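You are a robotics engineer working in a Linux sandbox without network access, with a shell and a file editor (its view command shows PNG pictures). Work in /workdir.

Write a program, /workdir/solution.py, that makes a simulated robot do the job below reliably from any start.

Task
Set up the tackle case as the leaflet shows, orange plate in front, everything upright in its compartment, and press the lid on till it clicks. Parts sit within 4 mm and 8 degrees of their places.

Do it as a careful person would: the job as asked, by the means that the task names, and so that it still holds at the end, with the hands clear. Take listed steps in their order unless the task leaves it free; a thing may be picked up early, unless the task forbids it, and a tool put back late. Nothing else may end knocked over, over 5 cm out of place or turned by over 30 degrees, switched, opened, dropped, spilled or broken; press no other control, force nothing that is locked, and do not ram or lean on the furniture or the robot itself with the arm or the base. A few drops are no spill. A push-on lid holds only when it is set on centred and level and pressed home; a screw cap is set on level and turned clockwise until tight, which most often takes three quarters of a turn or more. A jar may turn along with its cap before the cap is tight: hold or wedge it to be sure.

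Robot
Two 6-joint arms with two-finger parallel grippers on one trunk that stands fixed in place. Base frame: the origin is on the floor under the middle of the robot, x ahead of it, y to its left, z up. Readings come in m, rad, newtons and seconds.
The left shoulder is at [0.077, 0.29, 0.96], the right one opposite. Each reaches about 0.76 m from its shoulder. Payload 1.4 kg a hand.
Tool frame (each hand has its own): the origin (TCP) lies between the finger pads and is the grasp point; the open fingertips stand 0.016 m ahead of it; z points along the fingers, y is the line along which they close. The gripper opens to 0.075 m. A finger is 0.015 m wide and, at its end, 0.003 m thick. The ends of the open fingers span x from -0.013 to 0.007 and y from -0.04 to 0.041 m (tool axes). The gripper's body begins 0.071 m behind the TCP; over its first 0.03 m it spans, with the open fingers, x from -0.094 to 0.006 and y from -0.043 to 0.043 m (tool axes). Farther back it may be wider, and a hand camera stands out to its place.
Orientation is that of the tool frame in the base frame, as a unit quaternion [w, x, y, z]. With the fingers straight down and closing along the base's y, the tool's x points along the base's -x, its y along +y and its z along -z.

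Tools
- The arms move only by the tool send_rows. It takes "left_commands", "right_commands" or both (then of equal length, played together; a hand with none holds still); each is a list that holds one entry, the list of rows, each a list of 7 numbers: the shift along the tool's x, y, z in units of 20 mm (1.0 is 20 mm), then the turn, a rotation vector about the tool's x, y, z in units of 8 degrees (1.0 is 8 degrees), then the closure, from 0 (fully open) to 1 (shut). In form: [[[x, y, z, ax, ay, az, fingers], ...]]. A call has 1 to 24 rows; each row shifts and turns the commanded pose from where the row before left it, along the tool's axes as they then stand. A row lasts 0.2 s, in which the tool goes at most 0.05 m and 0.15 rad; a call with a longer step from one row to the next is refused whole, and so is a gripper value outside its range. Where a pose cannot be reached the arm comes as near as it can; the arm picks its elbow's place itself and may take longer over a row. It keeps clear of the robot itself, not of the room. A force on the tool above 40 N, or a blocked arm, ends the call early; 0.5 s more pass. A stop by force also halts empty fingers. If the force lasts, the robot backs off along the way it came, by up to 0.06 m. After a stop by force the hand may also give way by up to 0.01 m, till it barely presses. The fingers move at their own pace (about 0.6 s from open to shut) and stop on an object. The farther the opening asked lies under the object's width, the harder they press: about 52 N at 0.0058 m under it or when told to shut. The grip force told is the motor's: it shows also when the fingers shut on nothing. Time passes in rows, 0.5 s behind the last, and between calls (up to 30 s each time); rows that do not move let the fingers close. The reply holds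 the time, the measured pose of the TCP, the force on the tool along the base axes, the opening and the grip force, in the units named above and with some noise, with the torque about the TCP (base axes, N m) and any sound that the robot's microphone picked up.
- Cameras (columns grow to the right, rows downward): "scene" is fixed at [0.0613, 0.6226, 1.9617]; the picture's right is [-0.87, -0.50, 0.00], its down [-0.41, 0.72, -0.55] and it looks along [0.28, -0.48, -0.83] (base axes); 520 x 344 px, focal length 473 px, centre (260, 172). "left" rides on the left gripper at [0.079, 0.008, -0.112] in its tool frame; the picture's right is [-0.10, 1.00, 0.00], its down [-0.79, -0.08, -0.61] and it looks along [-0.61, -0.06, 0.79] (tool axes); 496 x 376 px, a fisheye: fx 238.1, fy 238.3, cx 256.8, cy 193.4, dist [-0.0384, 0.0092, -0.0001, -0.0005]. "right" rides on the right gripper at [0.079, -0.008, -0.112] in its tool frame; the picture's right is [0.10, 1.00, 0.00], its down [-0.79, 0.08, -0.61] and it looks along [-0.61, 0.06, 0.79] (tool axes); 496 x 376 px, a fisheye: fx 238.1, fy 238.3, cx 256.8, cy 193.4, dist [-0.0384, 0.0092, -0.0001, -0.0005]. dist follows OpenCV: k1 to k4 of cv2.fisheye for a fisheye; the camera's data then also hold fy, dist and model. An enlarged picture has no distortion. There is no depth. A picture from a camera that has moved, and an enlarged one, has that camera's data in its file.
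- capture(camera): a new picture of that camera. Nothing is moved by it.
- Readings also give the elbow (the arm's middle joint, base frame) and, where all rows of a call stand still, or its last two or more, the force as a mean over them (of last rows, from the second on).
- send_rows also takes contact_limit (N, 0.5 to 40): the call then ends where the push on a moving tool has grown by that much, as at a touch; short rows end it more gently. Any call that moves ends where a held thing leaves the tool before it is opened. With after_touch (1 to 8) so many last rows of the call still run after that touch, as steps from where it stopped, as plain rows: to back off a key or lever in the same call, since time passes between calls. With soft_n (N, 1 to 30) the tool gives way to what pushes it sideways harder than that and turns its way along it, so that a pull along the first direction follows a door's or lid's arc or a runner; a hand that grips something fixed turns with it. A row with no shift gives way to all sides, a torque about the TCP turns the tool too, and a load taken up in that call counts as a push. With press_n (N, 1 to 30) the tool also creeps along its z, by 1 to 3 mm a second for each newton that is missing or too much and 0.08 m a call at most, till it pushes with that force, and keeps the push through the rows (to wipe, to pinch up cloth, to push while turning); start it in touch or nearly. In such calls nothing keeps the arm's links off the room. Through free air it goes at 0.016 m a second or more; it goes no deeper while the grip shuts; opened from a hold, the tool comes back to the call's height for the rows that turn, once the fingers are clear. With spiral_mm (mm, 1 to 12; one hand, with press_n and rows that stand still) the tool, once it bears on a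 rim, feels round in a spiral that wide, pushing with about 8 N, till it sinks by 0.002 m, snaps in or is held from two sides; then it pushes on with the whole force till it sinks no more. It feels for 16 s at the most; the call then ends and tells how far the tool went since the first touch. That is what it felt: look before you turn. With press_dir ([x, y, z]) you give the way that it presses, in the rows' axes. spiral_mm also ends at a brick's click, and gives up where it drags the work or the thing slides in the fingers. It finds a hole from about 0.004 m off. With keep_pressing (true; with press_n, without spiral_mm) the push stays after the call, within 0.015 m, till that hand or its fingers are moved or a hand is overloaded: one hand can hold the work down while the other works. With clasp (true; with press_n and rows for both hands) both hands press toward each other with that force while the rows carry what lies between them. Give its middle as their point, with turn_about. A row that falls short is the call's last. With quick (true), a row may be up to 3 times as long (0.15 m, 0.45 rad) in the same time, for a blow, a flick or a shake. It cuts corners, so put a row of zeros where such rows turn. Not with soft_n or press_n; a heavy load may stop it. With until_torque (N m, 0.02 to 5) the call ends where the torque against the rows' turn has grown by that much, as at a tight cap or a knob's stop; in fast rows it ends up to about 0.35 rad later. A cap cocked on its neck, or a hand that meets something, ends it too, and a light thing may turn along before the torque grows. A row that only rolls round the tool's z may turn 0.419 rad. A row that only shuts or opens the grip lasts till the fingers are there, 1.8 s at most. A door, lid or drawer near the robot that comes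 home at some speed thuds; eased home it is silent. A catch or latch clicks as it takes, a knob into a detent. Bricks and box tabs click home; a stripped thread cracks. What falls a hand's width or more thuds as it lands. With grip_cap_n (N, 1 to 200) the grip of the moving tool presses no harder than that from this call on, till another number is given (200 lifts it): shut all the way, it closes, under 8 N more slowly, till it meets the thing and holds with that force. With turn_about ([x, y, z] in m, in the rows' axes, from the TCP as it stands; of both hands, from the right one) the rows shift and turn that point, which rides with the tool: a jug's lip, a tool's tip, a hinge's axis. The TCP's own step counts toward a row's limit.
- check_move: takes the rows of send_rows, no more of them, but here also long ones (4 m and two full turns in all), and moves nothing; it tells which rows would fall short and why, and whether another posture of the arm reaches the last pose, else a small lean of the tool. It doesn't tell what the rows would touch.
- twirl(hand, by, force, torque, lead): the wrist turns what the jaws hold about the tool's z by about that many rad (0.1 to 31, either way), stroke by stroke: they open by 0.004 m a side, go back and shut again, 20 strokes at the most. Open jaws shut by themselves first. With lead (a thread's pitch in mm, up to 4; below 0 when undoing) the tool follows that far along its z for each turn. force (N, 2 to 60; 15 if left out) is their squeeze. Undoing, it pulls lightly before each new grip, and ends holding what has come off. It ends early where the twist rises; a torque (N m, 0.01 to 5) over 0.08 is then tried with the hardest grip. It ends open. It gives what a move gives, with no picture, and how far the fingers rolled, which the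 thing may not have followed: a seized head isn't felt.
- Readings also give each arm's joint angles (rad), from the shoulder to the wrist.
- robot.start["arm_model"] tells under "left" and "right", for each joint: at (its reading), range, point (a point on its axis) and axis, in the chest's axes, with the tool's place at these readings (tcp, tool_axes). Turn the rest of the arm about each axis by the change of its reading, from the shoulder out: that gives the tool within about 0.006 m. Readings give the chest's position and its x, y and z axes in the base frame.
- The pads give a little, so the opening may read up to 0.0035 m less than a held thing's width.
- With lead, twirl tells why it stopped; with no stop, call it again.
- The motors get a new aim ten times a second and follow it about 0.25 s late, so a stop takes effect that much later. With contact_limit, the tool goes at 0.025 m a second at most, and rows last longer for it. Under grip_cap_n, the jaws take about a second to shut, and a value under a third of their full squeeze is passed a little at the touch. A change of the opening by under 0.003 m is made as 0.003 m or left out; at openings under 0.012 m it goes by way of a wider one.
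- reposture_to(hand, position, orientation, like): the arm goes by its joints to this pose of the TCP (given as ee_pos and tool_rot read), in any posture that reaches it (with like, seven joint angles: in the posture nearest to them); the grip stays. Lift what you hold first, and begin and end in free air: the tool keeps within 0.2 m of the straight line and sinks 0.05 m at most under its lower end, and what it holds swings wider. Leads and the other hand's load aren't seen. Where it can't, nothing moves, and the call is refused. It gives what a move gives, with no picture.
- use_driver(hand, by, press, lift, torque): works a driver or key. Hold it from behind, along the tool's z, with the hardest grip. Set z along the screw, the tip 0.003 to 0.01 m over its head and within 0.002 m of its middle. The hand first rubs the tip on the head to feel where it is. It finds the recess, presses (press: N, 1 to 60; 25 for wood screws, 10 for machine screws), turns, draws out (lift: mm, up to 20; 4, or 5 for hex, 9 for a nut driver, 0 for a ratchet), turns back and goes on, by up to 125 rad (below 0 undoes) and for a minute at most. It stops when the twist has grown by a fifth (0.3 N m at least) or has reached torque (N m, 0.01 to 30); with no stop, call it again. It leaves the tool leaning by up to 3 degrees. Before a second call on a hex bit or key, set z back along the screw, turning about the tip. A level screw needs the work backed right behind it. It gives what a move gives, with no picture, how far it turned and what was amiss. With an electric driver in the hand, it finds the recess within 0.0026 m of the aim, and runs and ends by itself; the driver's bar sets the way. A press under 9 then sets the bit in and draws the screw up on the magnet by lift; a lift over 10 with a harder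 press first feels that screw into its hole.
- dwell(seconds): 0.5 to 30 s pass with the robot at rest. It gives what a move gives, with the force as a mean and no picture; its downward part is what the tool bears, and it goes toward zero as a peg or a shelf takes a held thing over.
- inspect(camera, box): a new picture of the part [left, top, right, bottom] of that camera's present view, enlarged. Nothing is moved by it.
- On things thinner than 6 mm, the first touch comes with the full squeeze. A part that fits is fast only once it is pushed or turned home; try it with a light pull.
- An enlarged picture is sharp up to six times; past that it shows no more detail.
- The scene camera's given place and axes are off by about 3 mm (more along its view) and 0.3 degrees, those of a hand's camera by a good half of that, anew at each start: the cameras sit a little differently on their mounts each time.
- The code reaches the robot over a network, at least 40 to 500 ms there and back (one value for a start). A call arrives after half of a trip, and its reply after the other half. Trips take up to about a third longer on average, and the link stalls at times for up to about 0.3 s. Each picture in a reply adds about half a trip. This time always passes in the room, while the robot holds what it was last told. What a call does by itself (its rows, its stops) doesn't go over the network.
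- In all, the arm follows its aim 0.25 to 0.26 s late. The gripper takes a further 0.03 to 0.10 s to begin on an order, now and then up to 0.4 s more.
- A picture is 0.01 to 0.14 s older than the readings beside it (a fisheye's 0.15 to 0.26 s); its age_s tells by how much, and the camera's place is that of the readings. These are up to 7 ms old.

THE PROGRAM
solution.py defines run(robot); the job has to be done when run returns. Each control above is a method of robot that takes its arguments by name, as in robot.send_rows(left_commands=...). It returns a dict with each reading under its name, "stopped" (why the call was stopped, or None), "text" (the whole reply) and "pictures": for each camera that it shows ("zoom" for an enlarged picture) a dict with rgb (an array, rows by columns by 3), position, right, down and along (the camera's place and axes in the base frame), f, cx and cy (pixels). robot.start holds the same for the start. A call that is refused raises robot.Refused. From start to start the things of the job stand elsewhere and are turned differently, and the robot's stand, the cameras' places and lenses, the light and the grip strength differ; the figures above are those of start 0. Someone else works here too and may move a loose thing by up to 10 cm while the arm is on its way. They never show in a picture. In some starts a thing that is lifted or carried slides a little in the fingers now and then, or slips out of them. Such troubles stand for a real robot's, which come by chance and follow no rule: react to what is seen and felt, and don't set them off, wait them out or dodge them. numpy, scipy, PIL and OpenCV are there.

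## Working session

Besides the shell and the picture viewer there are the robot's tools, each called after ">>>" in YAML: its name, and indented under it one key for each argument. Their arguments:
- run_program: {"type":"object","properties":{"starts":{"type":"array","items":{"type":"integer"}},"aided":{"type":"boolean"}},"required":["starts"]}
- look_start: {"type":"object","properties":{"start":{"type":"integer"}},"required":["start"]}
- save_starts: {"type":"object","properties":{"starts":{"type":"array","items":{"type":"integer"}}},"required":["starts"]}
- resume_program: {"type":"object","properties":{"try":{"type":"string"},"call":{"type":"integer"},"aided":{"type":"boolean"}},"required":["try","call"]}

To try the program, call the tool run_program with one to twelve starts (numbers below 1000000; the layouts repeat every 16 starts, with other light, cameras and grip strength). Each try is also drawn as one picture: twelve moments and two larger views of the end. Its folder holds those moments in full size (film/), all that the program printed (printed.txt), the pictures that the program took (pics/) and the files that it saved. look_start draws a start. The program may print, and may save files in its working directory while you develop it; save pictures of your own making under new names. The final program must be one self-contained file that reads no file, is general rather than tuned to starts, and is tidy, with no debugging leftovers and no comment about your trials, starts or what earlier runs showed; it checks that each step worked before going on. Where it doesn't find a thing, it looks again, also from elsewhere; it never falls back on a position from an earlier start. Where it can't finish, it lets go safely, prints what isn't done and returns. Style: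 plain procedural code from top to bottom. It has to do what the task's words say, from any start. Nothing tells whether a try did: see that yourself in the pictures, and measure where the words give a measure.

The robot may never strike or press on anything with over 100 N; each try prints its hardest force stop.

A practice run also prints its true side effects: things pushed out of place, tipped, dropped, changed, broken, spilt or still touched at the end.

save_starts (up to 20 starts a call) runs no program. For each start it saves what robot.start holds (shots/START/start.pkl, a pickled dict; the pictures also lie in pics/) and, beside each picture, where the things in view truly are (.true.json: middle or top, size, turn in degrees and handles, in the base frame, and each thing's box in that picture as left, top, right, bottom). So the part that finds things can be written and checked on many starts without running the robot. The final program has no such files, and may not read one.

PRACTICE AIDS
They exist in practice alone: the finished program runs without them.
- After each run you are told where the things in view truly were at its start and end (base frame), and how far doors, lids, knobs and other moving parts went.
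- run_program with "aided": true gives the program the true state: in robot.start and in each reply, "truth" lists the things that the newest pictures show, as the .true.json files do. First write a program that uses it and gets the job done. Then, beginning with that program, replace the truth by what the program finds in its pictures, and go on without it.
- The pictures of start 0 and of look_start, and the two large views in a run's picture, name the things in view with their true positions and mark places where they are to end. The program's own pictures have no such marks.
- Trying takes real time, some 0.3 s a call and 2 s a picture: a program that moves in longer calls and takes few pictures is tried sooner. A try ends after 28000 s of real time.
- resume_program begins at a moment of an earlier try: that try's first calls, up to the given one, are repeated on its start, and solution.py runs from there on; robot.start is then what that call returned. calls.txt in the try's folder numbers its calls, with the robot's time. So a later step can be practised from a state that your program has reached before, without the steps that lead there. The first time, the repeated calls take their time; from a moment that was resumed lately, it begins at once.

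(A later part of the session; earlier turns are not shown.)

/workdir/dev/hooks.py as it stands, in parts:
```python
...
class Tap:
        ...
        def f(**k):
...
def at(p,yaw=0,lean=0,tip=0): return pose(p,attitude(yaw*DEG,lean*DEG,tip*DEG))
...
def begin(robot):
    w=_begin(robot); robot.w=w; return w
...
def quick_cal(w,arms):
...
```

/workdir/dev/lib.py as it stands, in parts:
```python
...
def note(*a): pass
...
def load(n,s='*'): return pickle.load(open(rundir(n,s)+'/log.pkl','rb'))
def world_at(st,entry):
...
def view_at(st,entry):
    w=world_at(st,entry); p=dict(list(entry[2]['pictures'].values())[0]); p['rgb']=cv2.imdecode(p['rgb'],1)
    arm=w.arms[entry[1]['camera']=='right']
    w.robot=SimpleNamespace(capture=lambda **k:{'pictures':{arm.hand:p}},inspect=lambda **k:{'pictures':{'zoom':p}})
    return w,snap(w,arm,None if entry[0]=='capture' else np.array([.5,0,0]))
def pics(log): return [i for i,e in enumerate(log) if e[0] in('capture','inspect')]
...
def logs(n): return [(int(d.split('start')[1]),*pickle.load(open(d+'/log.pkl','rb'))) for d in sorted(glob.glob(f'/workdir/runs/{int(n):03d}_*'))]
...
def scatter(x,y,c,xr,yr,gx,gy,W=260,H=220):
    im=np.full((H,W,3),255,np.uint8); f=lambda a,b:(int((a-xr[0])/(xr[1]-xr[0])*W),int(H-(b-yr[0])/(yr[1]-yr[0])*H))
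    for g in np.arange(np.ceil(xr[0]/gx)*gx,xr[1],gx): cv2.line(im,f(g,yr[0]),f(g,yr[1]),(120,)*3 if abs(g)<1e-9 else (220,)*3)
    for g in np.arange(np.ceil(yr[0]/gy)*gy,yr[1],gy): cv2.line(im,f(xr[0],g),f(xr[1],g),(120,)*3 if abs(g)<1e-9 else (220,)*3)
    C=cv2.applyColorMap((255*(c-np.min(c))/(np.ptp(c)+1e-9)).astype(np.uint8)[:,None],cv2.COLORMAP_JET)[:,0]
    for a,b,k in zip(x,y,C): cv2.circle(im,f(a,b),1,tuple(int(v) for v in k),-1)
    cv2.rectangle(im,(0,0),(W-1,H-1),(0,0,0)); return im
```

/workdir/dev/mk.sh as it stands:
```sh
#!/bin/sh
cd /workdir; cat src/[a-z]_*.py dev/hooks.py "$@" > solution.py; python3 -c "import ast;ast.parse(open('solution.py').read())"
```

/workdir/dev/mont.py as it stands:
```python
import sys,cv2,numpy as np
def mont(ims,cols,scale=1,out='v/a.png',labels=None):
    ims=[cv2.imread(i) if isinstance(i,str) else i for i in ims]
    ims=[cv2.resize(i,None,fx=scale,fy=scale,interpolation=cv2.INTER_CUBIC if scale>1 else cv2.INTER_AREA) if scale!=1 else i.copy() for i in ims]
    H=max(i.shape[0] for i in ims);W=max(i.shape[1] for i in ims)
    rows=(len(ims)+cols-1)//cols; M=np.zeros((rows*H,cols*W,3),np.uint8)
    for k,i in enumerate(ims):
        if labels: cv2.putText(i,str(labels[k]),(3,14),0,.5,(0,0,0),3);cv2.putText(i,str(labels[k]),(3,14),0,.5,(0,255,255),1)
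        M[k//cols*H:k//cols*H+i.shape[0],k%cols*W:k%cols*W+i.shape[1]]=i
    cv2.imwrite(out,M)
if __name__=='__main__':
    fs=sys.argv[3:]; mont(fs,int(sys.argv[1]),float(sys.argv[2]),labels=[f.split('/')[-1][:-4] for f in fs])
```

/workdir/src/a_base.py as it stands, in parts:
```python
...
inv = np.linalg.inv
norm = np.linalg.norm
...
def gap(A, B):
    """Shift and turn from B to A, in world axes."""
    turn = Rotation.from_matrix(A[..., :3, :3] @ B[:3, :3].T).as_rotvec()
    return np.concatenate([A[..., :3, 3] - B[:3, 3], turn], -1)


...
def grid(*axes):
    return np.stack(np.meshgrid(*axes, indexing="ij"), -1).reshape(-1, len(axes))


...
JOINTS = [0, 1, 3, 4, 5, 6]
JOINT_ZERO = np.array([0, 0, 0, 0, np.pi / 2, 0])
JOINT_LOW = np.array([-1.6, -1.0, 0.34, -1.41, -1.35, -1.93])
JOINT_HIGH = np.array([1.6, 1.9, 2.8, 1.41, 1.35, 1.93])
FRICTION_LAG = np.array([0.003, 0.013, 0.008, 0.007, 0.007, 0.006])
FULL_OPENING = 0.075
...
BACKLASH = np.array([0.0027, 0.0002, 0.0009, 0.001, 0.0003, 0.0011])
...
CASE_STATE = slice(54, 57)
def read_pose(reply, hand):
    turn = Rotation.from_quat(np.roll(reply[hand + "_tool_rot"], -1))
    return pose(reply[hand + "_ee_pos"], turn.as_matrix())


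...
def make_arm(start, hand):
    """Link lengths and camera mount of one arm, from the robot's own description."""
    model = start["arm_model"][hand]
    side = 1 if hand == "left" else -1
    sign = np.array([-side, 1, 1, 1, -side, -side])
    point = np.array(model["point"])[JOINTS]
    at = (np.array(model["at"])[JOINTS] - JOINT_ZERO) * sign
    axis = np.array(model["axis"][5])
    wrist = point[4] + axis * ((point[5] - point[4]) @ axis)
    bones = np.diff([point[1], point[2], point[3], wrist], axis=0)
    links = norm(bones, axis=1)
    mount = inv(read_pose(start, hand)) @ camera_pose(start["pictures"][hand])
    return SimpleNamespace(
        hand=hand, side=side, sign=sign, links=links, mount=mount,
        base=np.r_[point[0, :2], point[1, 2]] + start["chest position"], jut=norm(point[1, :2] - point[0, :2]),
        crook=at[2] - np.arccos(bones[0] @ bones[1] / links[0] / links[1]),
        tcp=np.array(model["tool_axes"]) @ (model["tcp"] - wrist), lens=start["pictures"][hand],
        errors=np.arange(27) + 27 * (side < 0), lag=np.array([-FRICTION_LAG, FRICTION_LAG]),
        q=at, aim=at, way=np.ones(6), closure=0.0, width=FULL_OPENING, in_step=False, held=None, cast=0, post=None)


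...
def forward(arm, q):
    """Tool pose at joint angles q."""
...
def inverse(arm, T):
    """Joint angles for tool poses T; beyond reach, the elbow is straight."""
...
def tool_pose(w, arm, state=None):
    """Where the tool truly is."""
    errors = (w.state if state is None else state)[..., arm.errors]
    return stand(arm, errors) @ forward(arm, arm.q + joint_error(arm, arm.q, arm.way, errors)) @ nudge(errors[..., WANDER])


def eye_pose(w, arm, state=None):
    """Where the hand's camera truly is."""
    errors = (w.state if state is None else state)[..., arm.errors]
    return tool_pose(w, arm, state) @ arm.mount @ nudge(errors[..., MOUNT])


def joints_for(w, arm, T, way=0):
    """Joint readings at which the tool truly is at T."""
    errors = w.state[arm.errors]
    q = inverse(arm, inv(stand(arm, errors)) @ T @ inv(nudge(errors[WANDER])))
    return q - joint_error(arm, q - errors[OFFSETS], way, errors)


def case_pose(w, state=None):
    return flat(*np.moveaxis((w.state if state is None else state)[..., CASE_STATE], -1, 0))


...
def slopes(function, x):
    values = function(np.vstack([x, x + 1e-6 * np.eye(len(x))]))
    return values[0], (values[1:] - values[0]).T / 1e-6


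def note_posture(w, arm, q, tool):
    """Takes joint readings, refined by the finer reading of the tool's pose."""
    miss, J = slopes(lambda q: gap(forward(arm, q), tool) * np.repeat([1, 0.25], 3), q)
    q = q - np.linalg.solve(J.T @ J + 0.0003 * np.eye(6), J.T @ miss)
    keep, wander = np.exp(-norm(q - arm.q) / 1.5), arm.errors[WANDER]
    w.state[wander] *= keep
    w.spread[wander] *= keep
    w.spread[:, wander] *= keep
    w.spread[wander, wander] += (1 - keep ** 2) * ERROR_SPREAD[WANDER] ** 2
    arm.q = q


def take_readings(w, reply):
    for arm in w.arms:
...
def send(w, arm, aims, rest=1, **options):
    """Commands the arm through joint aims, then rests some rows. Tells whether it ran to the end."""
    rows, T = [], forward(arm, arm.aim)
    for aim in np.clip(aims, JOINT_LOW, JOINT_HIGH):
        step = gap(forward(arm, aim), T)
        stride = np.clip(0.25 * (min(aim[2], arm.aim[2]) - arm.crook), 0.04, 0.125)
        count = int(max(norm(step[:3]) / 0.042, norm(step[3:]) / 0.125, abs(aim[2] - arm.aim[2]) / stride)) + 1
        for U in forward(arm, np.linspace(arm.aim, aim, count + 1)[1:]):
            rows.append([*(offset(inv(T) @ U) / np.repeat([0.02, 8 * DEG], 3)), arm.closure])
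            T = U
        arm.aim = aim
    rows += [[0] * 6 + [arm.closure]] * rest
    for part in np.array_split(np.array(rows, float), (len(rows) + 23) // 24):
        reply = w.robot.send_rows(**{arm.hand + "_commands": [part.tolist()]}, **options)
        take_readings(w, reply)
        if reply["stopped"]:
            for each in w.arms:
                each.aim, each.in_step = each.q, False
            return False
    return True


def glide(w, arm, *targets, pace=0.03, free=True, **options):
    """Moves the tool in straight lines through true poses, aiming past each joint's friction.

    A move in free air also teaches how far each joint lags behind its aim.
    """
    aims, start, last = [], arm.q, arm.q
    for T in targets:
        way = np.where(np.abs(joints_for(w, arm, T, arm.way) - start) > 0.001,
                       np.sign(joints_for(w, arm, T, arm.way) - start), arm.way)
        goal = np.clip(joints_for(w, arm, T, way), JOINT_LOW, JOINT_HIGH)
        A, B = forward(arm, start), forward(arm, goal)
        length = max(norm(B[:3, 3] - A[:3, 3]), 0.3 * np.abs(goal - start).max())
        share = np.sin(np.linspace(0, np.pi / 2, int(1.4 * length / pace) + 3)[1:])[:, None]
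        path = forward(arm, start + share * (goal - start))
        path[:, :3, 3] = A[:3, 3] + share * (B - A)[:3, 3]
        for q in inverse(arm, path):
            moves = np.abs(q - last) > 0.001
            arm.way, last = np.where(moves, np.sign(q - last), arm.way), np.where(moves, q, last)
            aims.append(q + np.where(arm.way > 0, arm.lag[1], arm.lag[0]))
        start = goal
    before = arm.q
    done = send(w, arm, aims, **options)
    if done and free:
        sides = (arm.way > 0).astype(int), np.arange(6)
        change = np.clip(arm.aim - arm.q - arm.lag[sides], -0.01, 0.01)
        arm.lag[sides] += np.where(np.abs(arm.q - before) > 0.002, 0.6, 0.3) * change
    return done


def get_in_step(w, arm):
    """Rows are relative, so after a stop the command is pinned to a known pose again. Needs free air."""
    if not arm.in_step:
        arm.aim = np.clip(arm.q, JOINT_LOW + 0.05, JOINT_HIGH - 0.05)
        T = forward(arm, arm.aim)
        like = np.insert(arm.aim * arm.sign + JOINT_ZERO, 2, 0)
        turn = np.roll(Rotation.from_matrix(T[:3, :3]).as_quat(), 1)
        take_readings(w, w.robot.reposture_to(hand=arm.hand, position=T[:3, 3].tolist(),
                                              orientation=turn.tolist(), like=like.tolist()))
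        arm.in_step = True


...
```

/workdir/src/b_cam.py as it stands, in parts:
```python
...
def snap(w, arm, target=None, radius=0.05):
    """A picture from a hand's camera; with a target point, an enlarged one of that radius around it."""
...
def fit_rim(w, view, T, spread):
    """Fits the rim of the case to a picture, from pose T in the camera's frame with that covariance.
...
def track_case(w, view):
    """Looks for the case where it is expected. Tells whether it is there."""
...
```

```bash
cd /workdir; cat > dev/f3.py <<'E'
from lib import *
ims=[]
for s,st,log in logs(19):
    w=begin(SimpleNamespace(start=st)); A=w.arms[1]
    D=np.array([np.r_[log[i][3]['arms'][1]['aim'],log[i+1][3]['arms'][1]['q'],log[i][2]['time']] for i in range(len(log)-1)])
    i0=len(log)-26-61; base=D[i0,:6]
    for j in range(6):
        S=D[i0:i0+61]; r=60 if j==1 else 25 if j==0 else 40
        ims.append(scatter((S[:,j]-base[j])*1000,(S[:,6+j]-base[j])*1000,np.arange(61),(-r,r),(-r,r),10,10,240,240))
    print(s,base)
    for i in range(i0+60,len(D)): print(log[i][0][:5],f'{D[i,12]:.1f}',((D[i,:6]-D[i,6:12])*1000).round(1))
mont(ims,6)
E
python3 dev/f3.py; python3 -c "
import pickle
st,log=pickle.load(open('runs/019_start0/log.pkl','rb')); print(log[20][2]['text'])"
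```

```text
0 [0.556 0.81  0.979 1.119 0.143 0.539]
send_ 79.6 [ 6.5 17.5  1.8  8.4 11.9  9.2]
dwell 81.1 [ 6.7 16.1  0.6  6.6 12.4  9.1]
dwell 83.1 [ 6.5 16.8 -1.5  7.8 12.4  8.9]
dwell 85.9 [ 6.4 17.2 -2.9  8.9 12.3  8.7]
dwell 90.7 [ 6.1 18.3 -6.4 11.2 12.3  8.4]
dwell 99.5 [ 5.2 16.5 -6.   9.8 11.9  9.4]
dwell 116.5 [ 4.  14.6 -6.8  9.4 11.1  7.9]
send_ 117.9 [ -2.7 -17.5 -13.1  -4.6  -6.3  -5.4]
dwell 119.7 [ -2.8 -16.9 -12.4  -4.   -7.   -3.2]
send_ 121.4 [ 5.8  6.4 13.  -4.1  7.5  5.8]
dwell 123.2 [ 4.7  8.3  7.9 -4.   7.1  6.4]
send_ 124.9 [ -1.  -20.3  -3.8 -11.7  -6.8   0.4]
dwell 126.7 [ -0.3 -20.2  -0.  -12.7  -5.9   1.1]
send_ 128.5 [ 5.  16.6  3.1 11.2  9.6  8.1]
dwell 130.4 [ 5.3 14.1  3.9  8.5 10.1  8. ]
send_ 132.0 [ -2.7 -13.  -13.3  -3.6  -8.9  -2.6]
dwell 133.8 [ -2.6 -14.7 -10.1  -5.1  -8.8  -2.5]
send_ 135.5 [ 6.1 15.   8.2  5.1  9.1  9.1]
dwell 137.4 [ 4.9 15.   5.   5.3  8.3  7.7]
send_ 139.8 [ -3.2 -16.3  -6.6  -7.1  -9.4  -5. ]
dwell 141.8 [ -2.6 -16.6  -6.   -7.3  -9.2  -4.5]
send_ 144.2 [ 5.8 15.2  7.1  7.5  7.9  7. ]
dwell 146.1 [ 5.6 16.   5.3  8.4  7.9  6.8]
send_ 150.2 [ -1.3 -14.7 -11.7  -5.9  -4.8  -2. ]
dwell 152.0 [ -0.9 -15.3 -10.2  -6.6  -4.6  -1.6]
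send_ 156.0 [ 5.1 16.2  3.6  5.8  5.4  4. ]
2 [0.554 0.809 0.982 1.118 0.143 0.541]
send_ 58.1 [ 6.  15.7  2.6  7.2  8.5  8.3]
dwell 59.2 [ 6.3 14.   4.7  5.1  9.6  8.4]
dwell 60.8 [ 6.  14.1  4.2  5.5  9.6  8.1]
dwell 63.3 [ 5.8 14.4  2.9  6.6  9.7  9.9]
dwell 67.8 [ 4.5 14.7  0.8  7.1  7.8  8.6]
dwell 76.4 [ 4.  13.5  0.9  6.4  8.8  7.9]
dwell 92.9 [ 3.5 13.8 -2.4  7.6  9.8  7.2]
send_ 94.3 [ -1.  -12.  -23.3   1.3  -4.   -4.5]
dwell 95.8 [ -1.  -10.7 -23.4   1.8  -5.   -4.2]
send_ 97.1 [ 4.1 11.8  3.9 11.5  4.3  4.8]
dwell 98.6 [ 4.1 12.4  2.9 10.4  5.5  6.7]
send_ 100.0 [ -2.5 -23.6   3.9 -10.8  -5.8  -1.4]
dwell 101.5 [ -1.8 -23.8   5.4  -9.4  -5.1  -2.7]
send_ 102.9 [ 7.7  7.6 19.9  0.7 12.4 14. ]
dwell 104.4 [ 6.8  7.9 12.5  2.  11.  12.7]
send_ 105.9 [ -5.5 -13.9 -10.1  -2.6  -7.3  -6. ]
dwell 107.4 [ -4.2 -14.5  -9.3  -1.7  -5.5  -6.9]
send_ 108.8 [ 6.4 11.7 11.5  4.8 12.2 12.7]
dwell 110.3 [ 6.6 10.5 13.1  2.7 13.3 12.7]
send_ 112.6 [ -4.6 -18.9  -2.6  -5.1  -7.3  -7.1]
dwell 114.2 [ -5.  -19.4   6.   -6.6  -8.7  -6.8]
send_ 116.3 [ 6.2 12.  13.2  3.2  9.3 10.7]
dwell 117.9 [ 5.2 11.2 14.3  1.8  7.5  9.8]
send_ 121.7 [ -6.8 -20.2   0.5 -11.7 -11.9  -6.8]
dwell 123.2 [ -6.5 -20.4   1.3 -12.2 -11.8  -6.5]
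send_ 127.0 [ 4.1 14.   0.  12.1  2.6  4.9]
time: 30.4
left_ee_pos: [0.301, 0.4216, 0.9814]
left_tool_rot: [0.107, -0.086, 0.99, 0.009]
left_ft_force: [-1.9, -1.1, -0.8]
left_ft_torque: [0.02, 0.01, 0.03]
left_gripper_width: 0.0749
left_finger_force: 0.1
left_joint angles: [-0.461, -0.038, 0.0, 1.843, 1.131, 1.51, -0.279]
left_elbow: [0.069, 0.3041, 1.224]
right_ee_pos: [0.4538, -0.0525, 0.8769]
right_tool_rot: [0.101, 0.002, 0.994, -0.037]
right_ft_force: [-3.4, -3.4, -1.3]
right_ft_torque: [0.01, -0.02, 0.01]
right_gripper_width: 0.0749
right_finger_force: 0.1
right_joint angles: [0.572, 0.85, 0.0, 1.012, 1.15, 1.744, 0.567]
right_elbow: [0.243, -0.1822, 1.134]
right joints allow a turn about the tool's z of: [1.396, -2.618]
chest position: [0.0, 0.0, 0.9598]
chest axes: [[1.0, 0.0, 0.0], [0.0, 1.0, 0.0], [0.0, 0.0, 1.0]]
```

View /workdir/v/a.png

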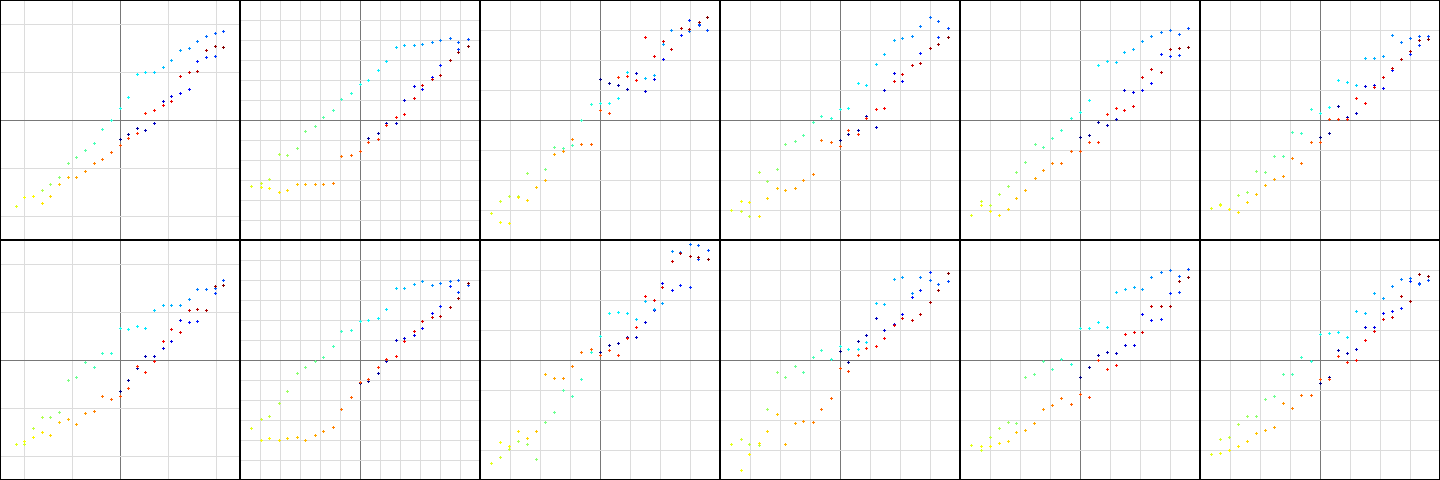

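```bash
cd /workdir; cat > dev/f4.py <<'E'
from lib import *
for s,st,log in logs(19)[:1]:
    w=begin(SimpleNamespace(start=st)); A=w.arms[1]
    i0=len(log)-26-61
    for i in list(range(i0+8,i0+30))+list(range(i0+60,i0+70)):
        r=log[i][2]; raw=(np.array(r['right_joint angles'])[JOINTS]-JOINT_ZERO)*A.sign; base=log[i0][3]['arms'][1]['aim']
        aim=log[i][3]['arms'][1]['aim']; f=lambda v:' '.join(f'{x:5.1f}' for x in v*1000)
        print(log[i][0][:2],'aim',f(aim-base),'| raw',f(raw-base),'| fk-read',f(gap(forward(A,raw),read_pose(r,'right'))),'| L',r['left_ee_pos'],r['left_joint angles'][1:5])
E
python3 dev/f4.py
```

```text
se aim  14.4  36.0  24.0  24.0  24.0  24.0 | raw   6.0  23.6  27.8  20.5  10.6  17.9 | fk-read  -0.3  -0.1  -0.7  -0.3   3.4  -1.4 | L [0.3008, 0.4213, 0.9812] [-0.04, 0.0, 1.845, 1.131]
se aim  16.2  40.5  27.0  27.0  27.0  27.0 | raw  11.0  27.6  27.8  21.5  21.6  19.9 | fk-read   0.5  -0.3  -0.1   0.5  -0.4  -0.7 | L [0.3008, 0.4214, 0.9812] [-0.04, 0.0, 1.845, 1.131]
se aim  18.0  45.0  30.0  30.0  30.0  30.0 | raw  13.0  30.6  29.8  25.5  21.6  20.9 | fk-read   0.4   0.1   0.5  -0.2  -0.8   0.9 | L [0.3008, 0.4214, 0.9813] [-0.04, 0.0, 1.845, 1.131]
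se aim  19.8  49.5  33.0  33.0  33.0  33.0 | raw  13.0  35.6  29.8  28.5  21.6  25.9 | fk-read   0.2  -0.0   0.3   0.3  -0.3  -1.3 | L [0.3009, 0.4215, 0.9813] [-0.038, 0.0, 1.843, 1.131]
se aim  21.6  54.0  36.0  36.0  36.0  36.0 | raw  18.0  39.6  31.8  28.5  30.6  27.9 | fk-read   0.1  -0.2  -0.4   0.1  -0.3  -0.5 | L [0.3009, 0.4215, 0.9813] [-0.038, 0.0, 1.843, 1.131]
se aim  19.8  49.5  33.0  33.0  33.0  33.0 | raw  18.0  39.6  32.8  32.5  30.6  27.9 | fk-read   0.0  -0.5  -0.6  -2.7  -0.1  -0.3 | L [0.3009, 0.4216, 0.9814] [-0.038, 0.0, 1.843, 1.131]
se aim  18.0  45.0  30.0  30.0  30.0  30.0 | raw  16.0  39.6  32.8  32.5  30.6  27.9 | fk-read   0.1  -0.8  -0.3  -0.7  -0.1  -2.1 | L [0.301, 0.4216, 0.9814] [-0.038, 0.0, 1.843, 1.131]
se aim  16.2  40.5  27.0  27.0  27.0  27.0 | raw  16.0  39.6  32.8  30.5  30.6  27.9 | fk-read  -0.2  -0.5  -0.4  -1.6   0.2  -2.4 | L [0.301, 0.4216, 0.9814] [-0.038, 0.0, 1.843, 1.131]
se aim  14.4  36.0  24.0  24.0  24.0  24.0 | raw  15.0  37.6  31.8  25.5  26.6  25.9 | fk-read  -0.1   0.2  -0.1   1.3  -0.1   2.5 | L [0.3012, 0.4218, 0.9812] [-0.038, 0.0, 1.843, 1.131]
se aim  12.6  31.5  21.0  21.0  21.0  21.0 | raw  13.0  37.6  24.8  28.5  24.6  20.9 | fk-read   0.0  -0.5   0.0   0.8   1.7  -0.8 | L [0.3013, 0.4218, 0.9812] [-0.038, 0.0, 1.843, 1.131]
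se aim  10.8  27.0  18.0  18.0  18.0  18.0 | raw  11.0  37.6  15.8  25.5  21.6  20.9 | fk-read   0.2  -0.3  -0.4   1.6   1.2  -1.5 | L [0.3013, 0.4218, 0.9812] [-0.038, 0.0, 1.843, 1.131]
se aim   9.0  22.5  15.0  15.0  15.0  15.0 | raw  11.0  37.6  15.8  20.5  21.6  19.9 | fk-read  -0.3   0.0  -0.7  -0.1   1.3   0.9 | L [0.3013, 0.4219, 0.9813] [-0.038, 0.0, 1.843, 1.131]
se aim   7.2  18.0  12.0  12.0  12.0  12.0 | raw   9.0  35.6  13.8  18.5  19.6  12.9 | fk-read   0.2  -0.4   0.2   0.2  -0.5  -2.4 | L [0.3014, 0.4219, 0.9813] [-0.038, 0.0, 1.843, 1.131]
se aim   5.4  13.5   9.0   9.0   9.0   9.0 | raw   9.0  30.6  13.8  13.5  17.6  12.9 | fk-read  -0.0  -0.1  -0.1   1.0   2.1  -1.0 | L [0.3014, 0.4219, 0.9813] [-0.038, 0.0, 1.843, 1.131]
se aim   3.6   9.0   6.0   6.0   6.0   6.0 | raw   9.0  23.6   8.8   9.5  17.6  12.9 | fk-read   0.3   0.0   0.0   1.5  -1.2  -0.1 | L [0.3014, 0.422, 0.9813] [-0.038, 0.0, 1.841, 1.131]
se aim   1.8   4.5   3.0   3.0   3.0   3.0 | raw   4.0  18.6   8.8   1.5   7.6   3.9 | fk-read   0.1  -0.6  -0.2  -0.9  -0.8  -0.5 | L [0.3015, 0.422, 0.9814] [-0.038, 0.0, 1.841, 1.131]
se aim   0.0   0.0   0.0   0.0   0.0   0.0 | raw   3.0  16.6   6.8   1.5   3.6   1.9 | fk-read   0.1   0.2   0.2   0.1  -2.1   0.8 | L [0.3015, 0.422, 0.9814] [-0.038, 0.0, 1.841, 1.131]
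se aim  -1.8  -4.5  -3.0  -3.0  -3.0  -3.0 | raw   1.0  13.6   4.8   1.5   0.6   1.9 | fk-read  -0.5   0.2  -0.2  -1.3   1.2   2.5 | L [0.3015, 0.422, 0.9814] [-0.038, 0.0, 1.841, 1.131]
se aim  -3.6  -9.0  -6.0  -6.0  -6.0  -6.0 | raw  -1.0   9.6  -0.2   1.5  -3.4  -5.1 | fk-read  -0.3   0.3   0.2  -0.2  -0.2   1.4 | L [0.3016, 0.4221, 0.9814] [-0.038, 0.0, 1.841, 1.131]
se aim  -5.4 -13.5  -9.0  -9.0  -9.0  -9.0 | raw  -4.0   4.6  -7.2  -2.5  -4.4  -5.1 | fk-read   0.0   0.1  -0.2  -1.4  -1.4   1.3 | L [0.3016, 0.4221, 0.9815] [-0.038, 0.0, 1.841, 1.131]
se aim  -7.2 -18.0 -12.0 -12.0 -12.0 -12.0 | raw  -6.0   1.6  -9.2  -5.5  -8.4 -12.1 | fk-read  -0.1   0.0  -0.3  -0.9  -0.0   0.2 | L [0.3016, 0.4221, 0.9815] [-0.038, 0.0, 1.841, 1.131]
se aim  -9.0 -22.5 -15.0 -15.0 -15.0 -15.0 | raw  -8.0  -2.4 -10.2  -5.5 -10.4 -12.1 | fk-read  -0.3   0.1  -0.2   1.0   2.6   0.5 | L [0.3016, 0.4221, 0.9815] [-0.038, 0.0, 1.841, 1.131]
se aim  21.6  54.0  36.0  36.0  36.0  36.0 | raw  15.0  35.6  36.8  25.5  24.6  25.9 | fk-read  -0.0  -0.2  -0.3  -0.4  -0.5   0.7 | L [0.3021, 0.4225, 0.9821] [-0.037, 0.0, 1.84, 1.129]
dw aim  21.6  54.0  36.0  36.0  36.0  36.0 | raw  15.0  35.6  39.8  27.5  24.6  25.9 | fk-read  -0.4  -0.4  -0.1  -1.1  -0.3   1.1 | L [0.3021, 0.4225, 0.9821] [-0.037, 0.0, 1.838, 1.129]
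dw aim  21.6  54.0  36.0  36.0  36.0  36.0 | raw  15.0  35.6  39.8  27.5  24.6  25.9 | fk-read  -0.2  -0.4   0.1  -1.1  -0.3   1.1 | L [0.3021, 0.4226, 0.9821] [-0.037, 0.0, 1.838, 1.129]
dw aim  21.6  54.0  36.0  36.0  36.0  36.0 | raw  16.0  35.6  39.8  25.5  24.6  25.9 | fk-read   0.1   0.3   0.3  -0.1  -2.0   2.1 | L [0.3021, 0.4226, 0.9821] [-0.037, 0.0, 1.838, 1.129]
dw aim  21.6  54.0  36.0  36.0  36.0  36.0 | raw  16.0  37.6  41.8  25.5  24.6  27.9 | fk-read  -0.2  -0.0  -0.7  -1.8   1.2   0.1 | L [0.3022, 0.4226, 0.982] [-0.037, 0.0, 1.838, 1.129]
dw aim  21.6  54.0  36.0  36.0  36.0  36.0 | raw  16.0  37.6  41.8  25.5  24.6  27.9 | fk-read   0.3  -0.0   0.0   0.3  -1.0  -1.6 | L [0.3023, 0.4227, 0.982] [-0.037, 0.0, 1.838, 1.129]
dw aim  21.6  54.0  36.0  36.0  36.0  36.0 | raw  18.0  39.6  43.8  25.5  24.6  27.9 | fk-read  -0.2   0.2  -0.4   0.1   0.3   0.6 | L [0.3025, 0.4228, 0.982] [-0.037, 0.0, 1.838, 1.129]
se aim -21.6 -54.0 -36.0 -36.0 -36.0 -36.0 | raw -18.0 -35.4 -23.2 -30.5 -29.4 -31.1 | fk-read  -0.4   0.2  -0.5  -1.3   1.4   1.3 | L [0.3025, 0.4228, 0.982] [-0.037, 0.0, 1.838, 1.129]
dw aim -21.6 -54.0 -36.0 -36.0 -36.0 -36.0 | raw -18.0 -37.4 -24.2 -32.5 -29.4 -31.1 | fk-read  -0.0   0.6   0.3   1.5  -0.9  -0.6 | L [0.3025, 0.4228, 0.982] [-0.037, 0.0, 1.838, 1.129]
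se aim  21.6  54.0  36.0  36.0  36.0  36.0 | raw  16.0  44.6  27.8  37.5  28.6  29.9 | fk-read  -0.4  -0.2   0.1   0.3  -0.8   0.6 | L [0.3025, 0.4228, 0.982] [-0.037, 0.0, 1.838, 1.129]
```

```bash
cd /workdir; cat > dev/f4.py <<'E'
from lib import *
ims=[]
for s,st,log in logs(19):
    w=begin(SimpleNamespace(start=st)); A=w.arms[1]
    i0=len(log)-26-61; B=forward(A,log[i0][3]['arms'][1]['aim'])
    D=np.array([np.r_[gap(forward(A,log[i][3]['arms'][1]['aim']),B),gap(read_pose(log[i][2],'right'),B)] for i in range(i0,len(log))])*1000
    for j in range(6):
        r=np.abs(D[:61,j]).max()*1.1; e=12 if j<3 else 40
        ims.append(scatter(D[:61,j],D[:61,j]-D[:61,6+j],np.arange(61),(-r,r),(-e,e),5 if j<3 else 20,2 if j<3 else 10,240,240))
    for i in range(60,len(D),1):
        if i<67 or i%2==0: print(log[i0+i][0][:2],(D[i,:6]-D[i,6:]).round(1))
mont(ims,6)
print(A.links,A.tcp)
E
python3 dev/f4.py
```

```text
se [ -3.9  -0.9  -8.1 -23.2  16.   -4.2]
dw [ -3.2  -0.4  -7.2 -21.2  12.   -4. ]
dw [ -3.   -0.4  -7.  -21.2  12.   -4. ]
dw [ -2.9  -0.4  -6.8 -21.2  12.   -4. ]
dw [ -2.6  -0.4  -6.4 -21.2  12.   -4. ]
dw [ -2.1  -0.4  -5.7 -19.    9.8  -5.7]
dw [ -1.5  -0.6  -4.7 -17.    7.9  -5.4]
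dw [  3.6   1.8  12.   21.4 -25.7   2.6]
dw [ -2.    0.2  -5.6 -11.3   5.9  -2.6]
dw [  2.6   2.6  10.3  21.7 -25.7   0.7]
dw [ -4.   -1.3  -7.1 -21.2  16.   -4. ]
dw [  3.1   2.   10.3  21.4 -21.8   2.7]
dw [ -3.7  -1.   -7.8 -19.2  16.   -3.7]
dw [  2.8   1.8  10.1  21.2 -21.8   4.6]
dw [ -4.7  -1.2  -8.3 -21.5  20.   -2. ]
dw [  3.4   2.4  10.7  19.4 -25.7   2.4]
dw [ -3.8  -0.6  -7.9 -17.8  18.    0.5]
se [ -3.9  -0.5  -7.5 -19.3  16.1  -3.3]
dw [ -3.8  -0.5  -7.3 -19.3  14.1  -3.3]
dw [ -3.7  -0.6  -7.2 -19.3  14.1  -3.3]
dw [ -3.6  -0.6  -7.  -19.   14.1  -5.2]
dw [ -3.1  -0.7  -6.6 -17.   14.1  -5. ]
dw [ -2.7  -0.9  -6.1 -17.   12.1  -5. ]
dw [ -2.   -1.   -5.4 -17.   10.1  -5. ]
dw [  4.1   2.6  12.   18.9 -25.8   4.8]
dw [ -4.2  -1.2  -6.1 -17.3  18.1  -3. ]
dw [  1.5   0.7  10.3  17.2 -21.8   2.6]
dw [ -4.4  -0.7  -6.5 -18.7  12.1  -7.2]
dw [  3.    0.1   9.8  15.  -19.8   4.3]
dw [ -4.6  -1.4  -7.8 -22.7  14.1  -7.8]
dw [  1.2  -0.8   7.9  15.  -13.6   4.3]
dw [ -4.9  -1.3  -8.4 -19.   18.1  -5.2]
dw [  3.4   0.2  10.   23.2 -21.8   3.4]
dw [ -4.2  -0.8  -6.1 -15.3  18.1  -2.7]
[0.264 0.252 0.074] [0.044 0.    0.166]
```

View /workdir/v/a.png

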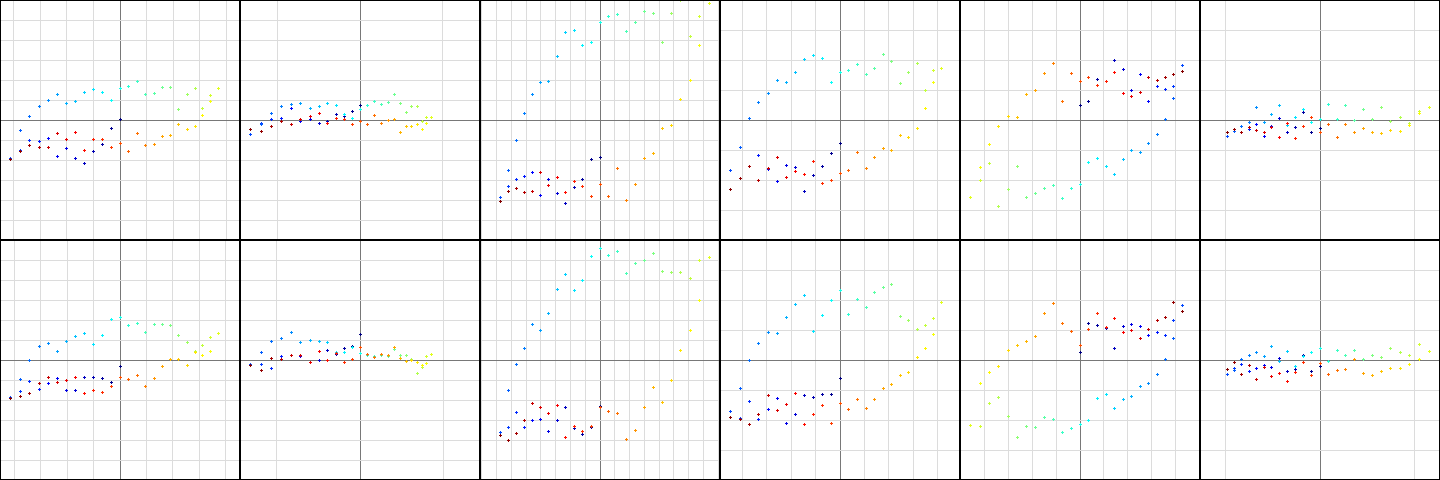

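```bash
cd /workdir; cat > dev/x4.py <<'E'
def exp(robot):
    w=begin(robot); a=w.arms[1]
    quick_cal(w,[a]); P=w.state[CASE_STATE]
    glide(w,a,at([min(P[0]-.05,.5),P[1]-.02,.12],0,25)); track_case(w,snap(w,a))
    base=a.aim.copy(); note('stair')
    for j,step in ((0,.003),(4,.005)):
        for k in list(range(1,5))+list(range(5,-5,-1))+list(range(-5,5)):
            send(w,a,[base+k*step*np.eye(6)[j]],rest=0); snap(w,a)
        base=a.aim.copy()
E
dev/mk.sh dev/x4.py
```

```text
(no output)
```

>>> run_program:
  starts: [0,3]
  aided: true

```text
start 0: the program ran to its end; ended at 108 s after 111 calls; force stops 0; side effects: none; picture: runs/020_start0/film.png
truly, at the start (base frame, m): tackle case middle [0.569, -0.122, 0.761], turned -84.0 degrees; divider middle [0.369, -0.329, 0.766], turned -89.0 degrees; divider middle [0.37, -0.365, 0.766], turned -89.0 degrees; divider middle [0.37, -0.401, 0.766], turned -89.0 degrees; divider middle [0.371, -0.437, 0.766], turned -89.0 degrees; divider middle [0.371, -0.473, 0.766], turned -89.0 degrees; divider middle [0.372, -0.509, 0.766], turned -89.0 degrees; gold jigging lure middle [0.381, 0.325, 0.748], turned 135.0 degrees; teal jigging lure middle [0.329, -0.002, 0.748], turned -88.0 degrees; green bait pot middle [0.472, 0.097, 0.752], turned 74.0 degrees; blue line spool middle [0.506, 0.224, 0.749], turned 178.0 degrees; blue line spool middle [0.414, -0.159, 0.749], turned -84.0 degrees; black bait pot middle [0.435, 0.166, 0.752], turned -60.0 degrees; red bobber middle [0.326, -0.161, 0.757], turned -110.0 degrees; yellow bobber middle [0.612, 0.193, 0.757], turned 51.0 degrees; pink depth weight middle [0.636, 0.101, 0.755], turned 165.0 degrees
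truly, at the end (base frame, m): tackle case middle [0.569, -0.122, 0.761], turned -84.0 degrees; divider middle [0.369, -0.329, 0.766], turned -89.0 degrees; divider middle [0.37, -0.365, 0.766], turned -89.0 degrees; divider middle [0.37, -0.401, 0.766], turned -89.0 degrees; divider middle [0.371, -0.437, 0.766], turned -89.0 degrees; divider middle [0.371, -0.473, 0.766], turned -89.0 degrees; divider middle [0.372, -0.509, 0.766], turned -89.0 degrees; gold jigging lure middle [0.381, 0.325, 0.748], turned 135.0 degrees; teal jigging lure middle [0.329, -0.002, 0.748], turned -88.0 degrees; green bait pot middle [0.472, 0.097, 0.752], turned 74.0 degrees; blue line spool middle [0.506, 0.224, 0.749], turned 178.0 degrees; blue line spool middle [0.414, -0.159, 0.749], turned -84.0 degrees; black bait pot middle [0.435, 0.166, 0.752], turned -60.0 degrees; red bobber middle [0.326, -0.161, 0.757], turned -110.0 degrees; yellow bobber middle [0.612, 0.193, 0.757], turned 51.0 degrees; pink depth weight middle [0.636, 0.101, 0.755], turned 165.0 degrees
cal [True, np.True_, np.True_, np.True_] [ 0.559 -0.128  0.094]

start 3: the program ran to its end; ended at 74 s after 111 calls; force stops 0; side effects: none; picture: runs/020_start3/film.png
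truly, at the start (base frame, m): tackle case middle [0.569, -0.124, 0.761], turned -87.0 degrees; divider middle [0.337, -0.305, 0.766], turned -76.0 degrees; divider middle [0.346, -0.34, 0.766], turned -76.0 degrees; divider middle [0.355, -0.375, 0.766], turned -76.0 degrees; divider middle [0.364, -0.41, 0.766], turned -76.0 degrees; divider middle [0.372, -0.445, 0.766], turned -76.0 degrees; divider middle [0.381, -0.48, 0.766], turned -76.0 degrees; gold jigging lure middle [0.404, -0.073, 0.748], turned 125.0 degrees; teal jigging lure middle [0.347, 0.108, 0.748], turned 177.0 degrees; green bait pot middle [0.424, 0.009, 0.752], turned -102.0 degrees; blue line spool middle [0.551, 0.256, 0.749], turned 94.0 degrees; blue line spool middle [0.412, -0.172, 0.749], turned -170.0 degrees; black bait pot middle [0.311, 0.184, 0.752], turned -89.0 degrees; red bobber middle [0.617, 0.09, 0.757], turned -150.0 degrees; yellow bobber middle [0.515, 0.127, 0.757], turned -99.0 degrees; pink depth weight middle [0.709, 0.181, 0.755], turned 81.0 degrees
truly, at the end (base frame, m): tackle case middle [0.569, -0.124, 0.761], turned -87.0 degrees; divider middle [0.337, -0.305, 0.766], turned -76.0 degrees; divider middle [0.346, -0.34, 0.766], turned -76.0 degrees; divider middle [0.355, -0.375, 0.766], turned -76.0 degrees; divider middle [0.364, -0.41, 0.766], turned -76.0 degrees; divider middle [0.372, -0.445, 0.766], turned -76.0 degrees; divider middle [0.381, -0.48, 0.766], turned -76.0 degrees; gold jigging lure middle [0.404, -0.073, 0.748], turned 125.0 degrees; teal jigging lure middle [0.347, 0.108, 0.748], turned 177.0 degrees; green bait pot middle [0.424, 0.009, 0.752], turned -102.0 degrees; blue line spool middle [0.551, 0.256, 0.749], turned 94.0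 degrees; blue line spool middle [0.412, -0.172, 0.749], turned -170.0 degrees; black bait pot middle [0.311, 0.184, 0.752], turned -89.0 degrees; red bobber middle [0.617, 0.09, 0.757], turned -150.0 degrees; yellow bobber middle [0.515, 0.127, 0.757], turned -99.0 degrees; pink depth weight middle [0.709, 0.181, 0.755], turned 81.0 degrees
cal [True, np.True_, np.True_, np.True_] [ 0.573 -0.127  0.049]
```

```bash
cd /workdir; cat > dev/f5.py <<'E'
from lib import *
ims=[]
for s,st,log in logs(20):
    P=pics(log)[-46:]; D=[]
    w0=world_at(st,log[P[0]])
    for i in P:
        w,v=view_at(st,log[i]); a=w.arms[1]; a.way=np.zeros(6); w.state=w0.state.copy(); v.pose=eye_pose(w,a)
        T,inf,sh=fit_rim(w,v,inv(v.pose)@case_pose(w),np.diag(np.repeat([.003,.006],3))**2)
        tool=case_pose(w)@inv(T)@inv(v.pose)@tool_pose(w,a)
        D.append(np.r_[a.q,a.aim,gap(tool,tool_pose(w,a))]*1000)
    D=np.array(D)
    for j,S in((0,D[:23]),(4,D[23:])):
        S=S-S.mean(0)
        ims.append(scatter(S[:,6+j],S[:,j],np.arange(23),(-30,30),(-30,30),5,5,240,240))
        ims.append(scatter(S[:,j],S[:,13],np.arange(23),(-30,30),(-3,3),5,1,240,240))
        ims.append(scatter(S[:,j],S[:,17 if j==0 else 15],np.arange(23),(-30,30),(-8,8),5,1,240,240))
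mont(ims,6)
E
python3 dev/f5.py
```

```text
(no output)
```

View /workdir/v/a.png

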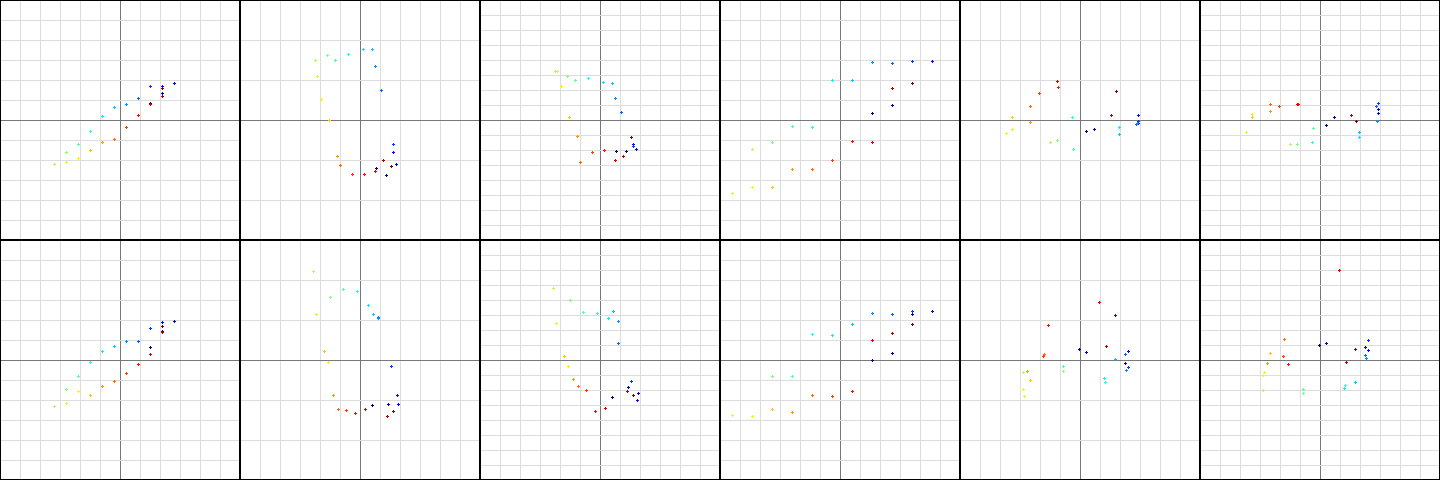

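```bash
cd /workdir; python3 - <<'E'
s=open('src/a_base.py').read()
s=s.replace("FRICTION_LAG = np.array([0.003, 0.013, 0.008, 0.007, 0.007, 0.006])","FRICTION_LAG = np.array([0.0035, 0.0145, 0.006, 0.0063, 0.007, 0.006])")
s=s.replace("""lag=np.array([-FRICTION_LAG, FRICTION_LAG]),
        q=at, aim=at, way=np.ones(6), closure""","""q=at, aim=at, bias=np.zeros(6), lag=np.zeros(6),
        link=at, way=np.zeros(6), closure""")
s=s.replace("""    arm.q = q


def take_readings""","""    arm.q, arm.link = q, np.clip(arm.link, q - BACKLASH, q + BACKLASH)
    arm.way = (q - arm.link) / BACKLASH


def take_readings""")
s=s.replace("""                each.aim, each.in_step = each.q, False
""","""                each.aim, each.lag, each.in_step = each.q, np.zeros(6), False
""")
i=s.index("def glide("); j=s.index("def get_in_step")
s=s[:i]+'''def drive(w, arm, path, free, **options):
    """Runs the joints through a path, aiming past their friction. A move in free air teaches the aim's bias."""
    aims, last = [], arm.q
    for q in path:
        step = np.where(np.abs(q - last) > 0.0003, q - last, 0)
        way = np.sign(step)
        turns = way * arm.lag < 0
        arm.link = np.where(turns, np.clip(arm.link, last - BACKLASH, last + BACKLASH), arm.link)
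        arm.lag = np.where(way * arm.lag < 0.8 * FRICTION_LAG * np.abs(way), 0.8 * FRICTION_LAG * way, arm.lag)
        last = last + step
        aims.append(last + arm.bias + arm.lag)
        arm.lag = np.clip(arm.lag + step, -FRICTION_LAG, FRICTION_LAG) if q is path[-1] else arm.lag
    done = send(w, arm, aims, **options)
    if done and free:
        arm.bias = np.clip(arm.aim - arm.q - arm.lag, -0.03, 0.03)
    return done


def glide(w, arm, *targets, pace=0.03, free=True, **options):
    """Moves the tool in straight lines through true poses."""
    path, start = [], arm.q
    for T in targets:
        goal = joints_for(w, arm, T, arm.way)
        goal = np.clip(joints_for(w, arm, T, np.where(np.abs(goal - start) > 0.001, np.sign(goal - start), arm.way)),
                       JOINT_LOW, JOINT_HIGH)
        A, B = forward(arm, start), forward(arm, goal)
        length = max(norm(B[:3, 3] - A[:3, 3]), 0.3 * np.abs(goal - start).max())
        share = np.sin(np.linspace(0, np.pi / 2, int(1.4 * length / pace) + 3)[1:])[:, None]
        poses = forward(arm, start + share * (goal - start))
        poses[:, :3, 3] = A[:3, 3] + share * (B - A)[:3, 3]
        path += list(inverse(arm, poses))
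        start = goal
    return drive(w, arm, path, free, **options)


def inch(w, arm, T, pace=0.006, free=True, **options):
    """A short move to a true pose that turns a joint back only where the others cannot make up for it."""
    need = joints_for(w, arm, T, arm.way) - arm.q
    J = slopes(lambda q: gap(forward(arm, q), forward(arm, arm.q)) * np.repeat([1, 0.06], 3), arm.q)[1]
    choices = []
    for way in grid(*[[-1, 1]] * 6):
        step, rest = optimize.nnls(J * way, J @ need)
        choices.append((rest ** 2 + 0.0004 ** 2 * np.sum((step > 0) & (way * arm.lag < 0)), step * way))
    step = min(choices, key=lambda choice: choice[0])[1]
    play = BACKLASH * (np.sign(step) - arm.way) * (step != 0)
    share = np.linspace(0, 1, int(norm(J[:3] @ step) / pace) + 2)[1:, None]
    return drive(w, arm, list(arm.q + play + share * step), free, **options)


'''+s[j:]
open('src/a_base.py','w').write(s)
E
cat > dev/x4.py <<'E'
def exp(robot):
    w=begin(robot); a=w.arms[1]; rng=np.random.default_rng(1); out=[]
    quick_cal(w,[a]); P=w.state[CASE_STATE].copy()
    def err(T,pic=False):
        e=gap(tool_pose(w,a),T)
        if pic: track_case(w,snap(w,a))
        return np.r_[e[:3],gap(tool_pose(w,a),T)]*1000
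    for k in range(10):
        x,y,lean=rng.uniform(.42,.55),rng.uniform(-.2,0),rng.uniform(15,30)
        def tool(h): return case_pose(w)@at([x-P[0],y-P[1],.075+h],0,lean)
        glide(w,a,at([.40,-.3,.13],0,10),tool(.04)); R=[err(tool(.04),True)]
        for h,pic in((.02,1),(.016,0),(.012,1),(.009,0),(.006,0),(.003,1),(-.007,1)):
            inch(w,a,tool(h),rest=0); R.append(err(tool(h),pic))
        out.append(R)
    pickle.dump(out,open('out.pkl','wb'))
E
dev/mk.sh dev/x4.py
```

```text
(no output)
```

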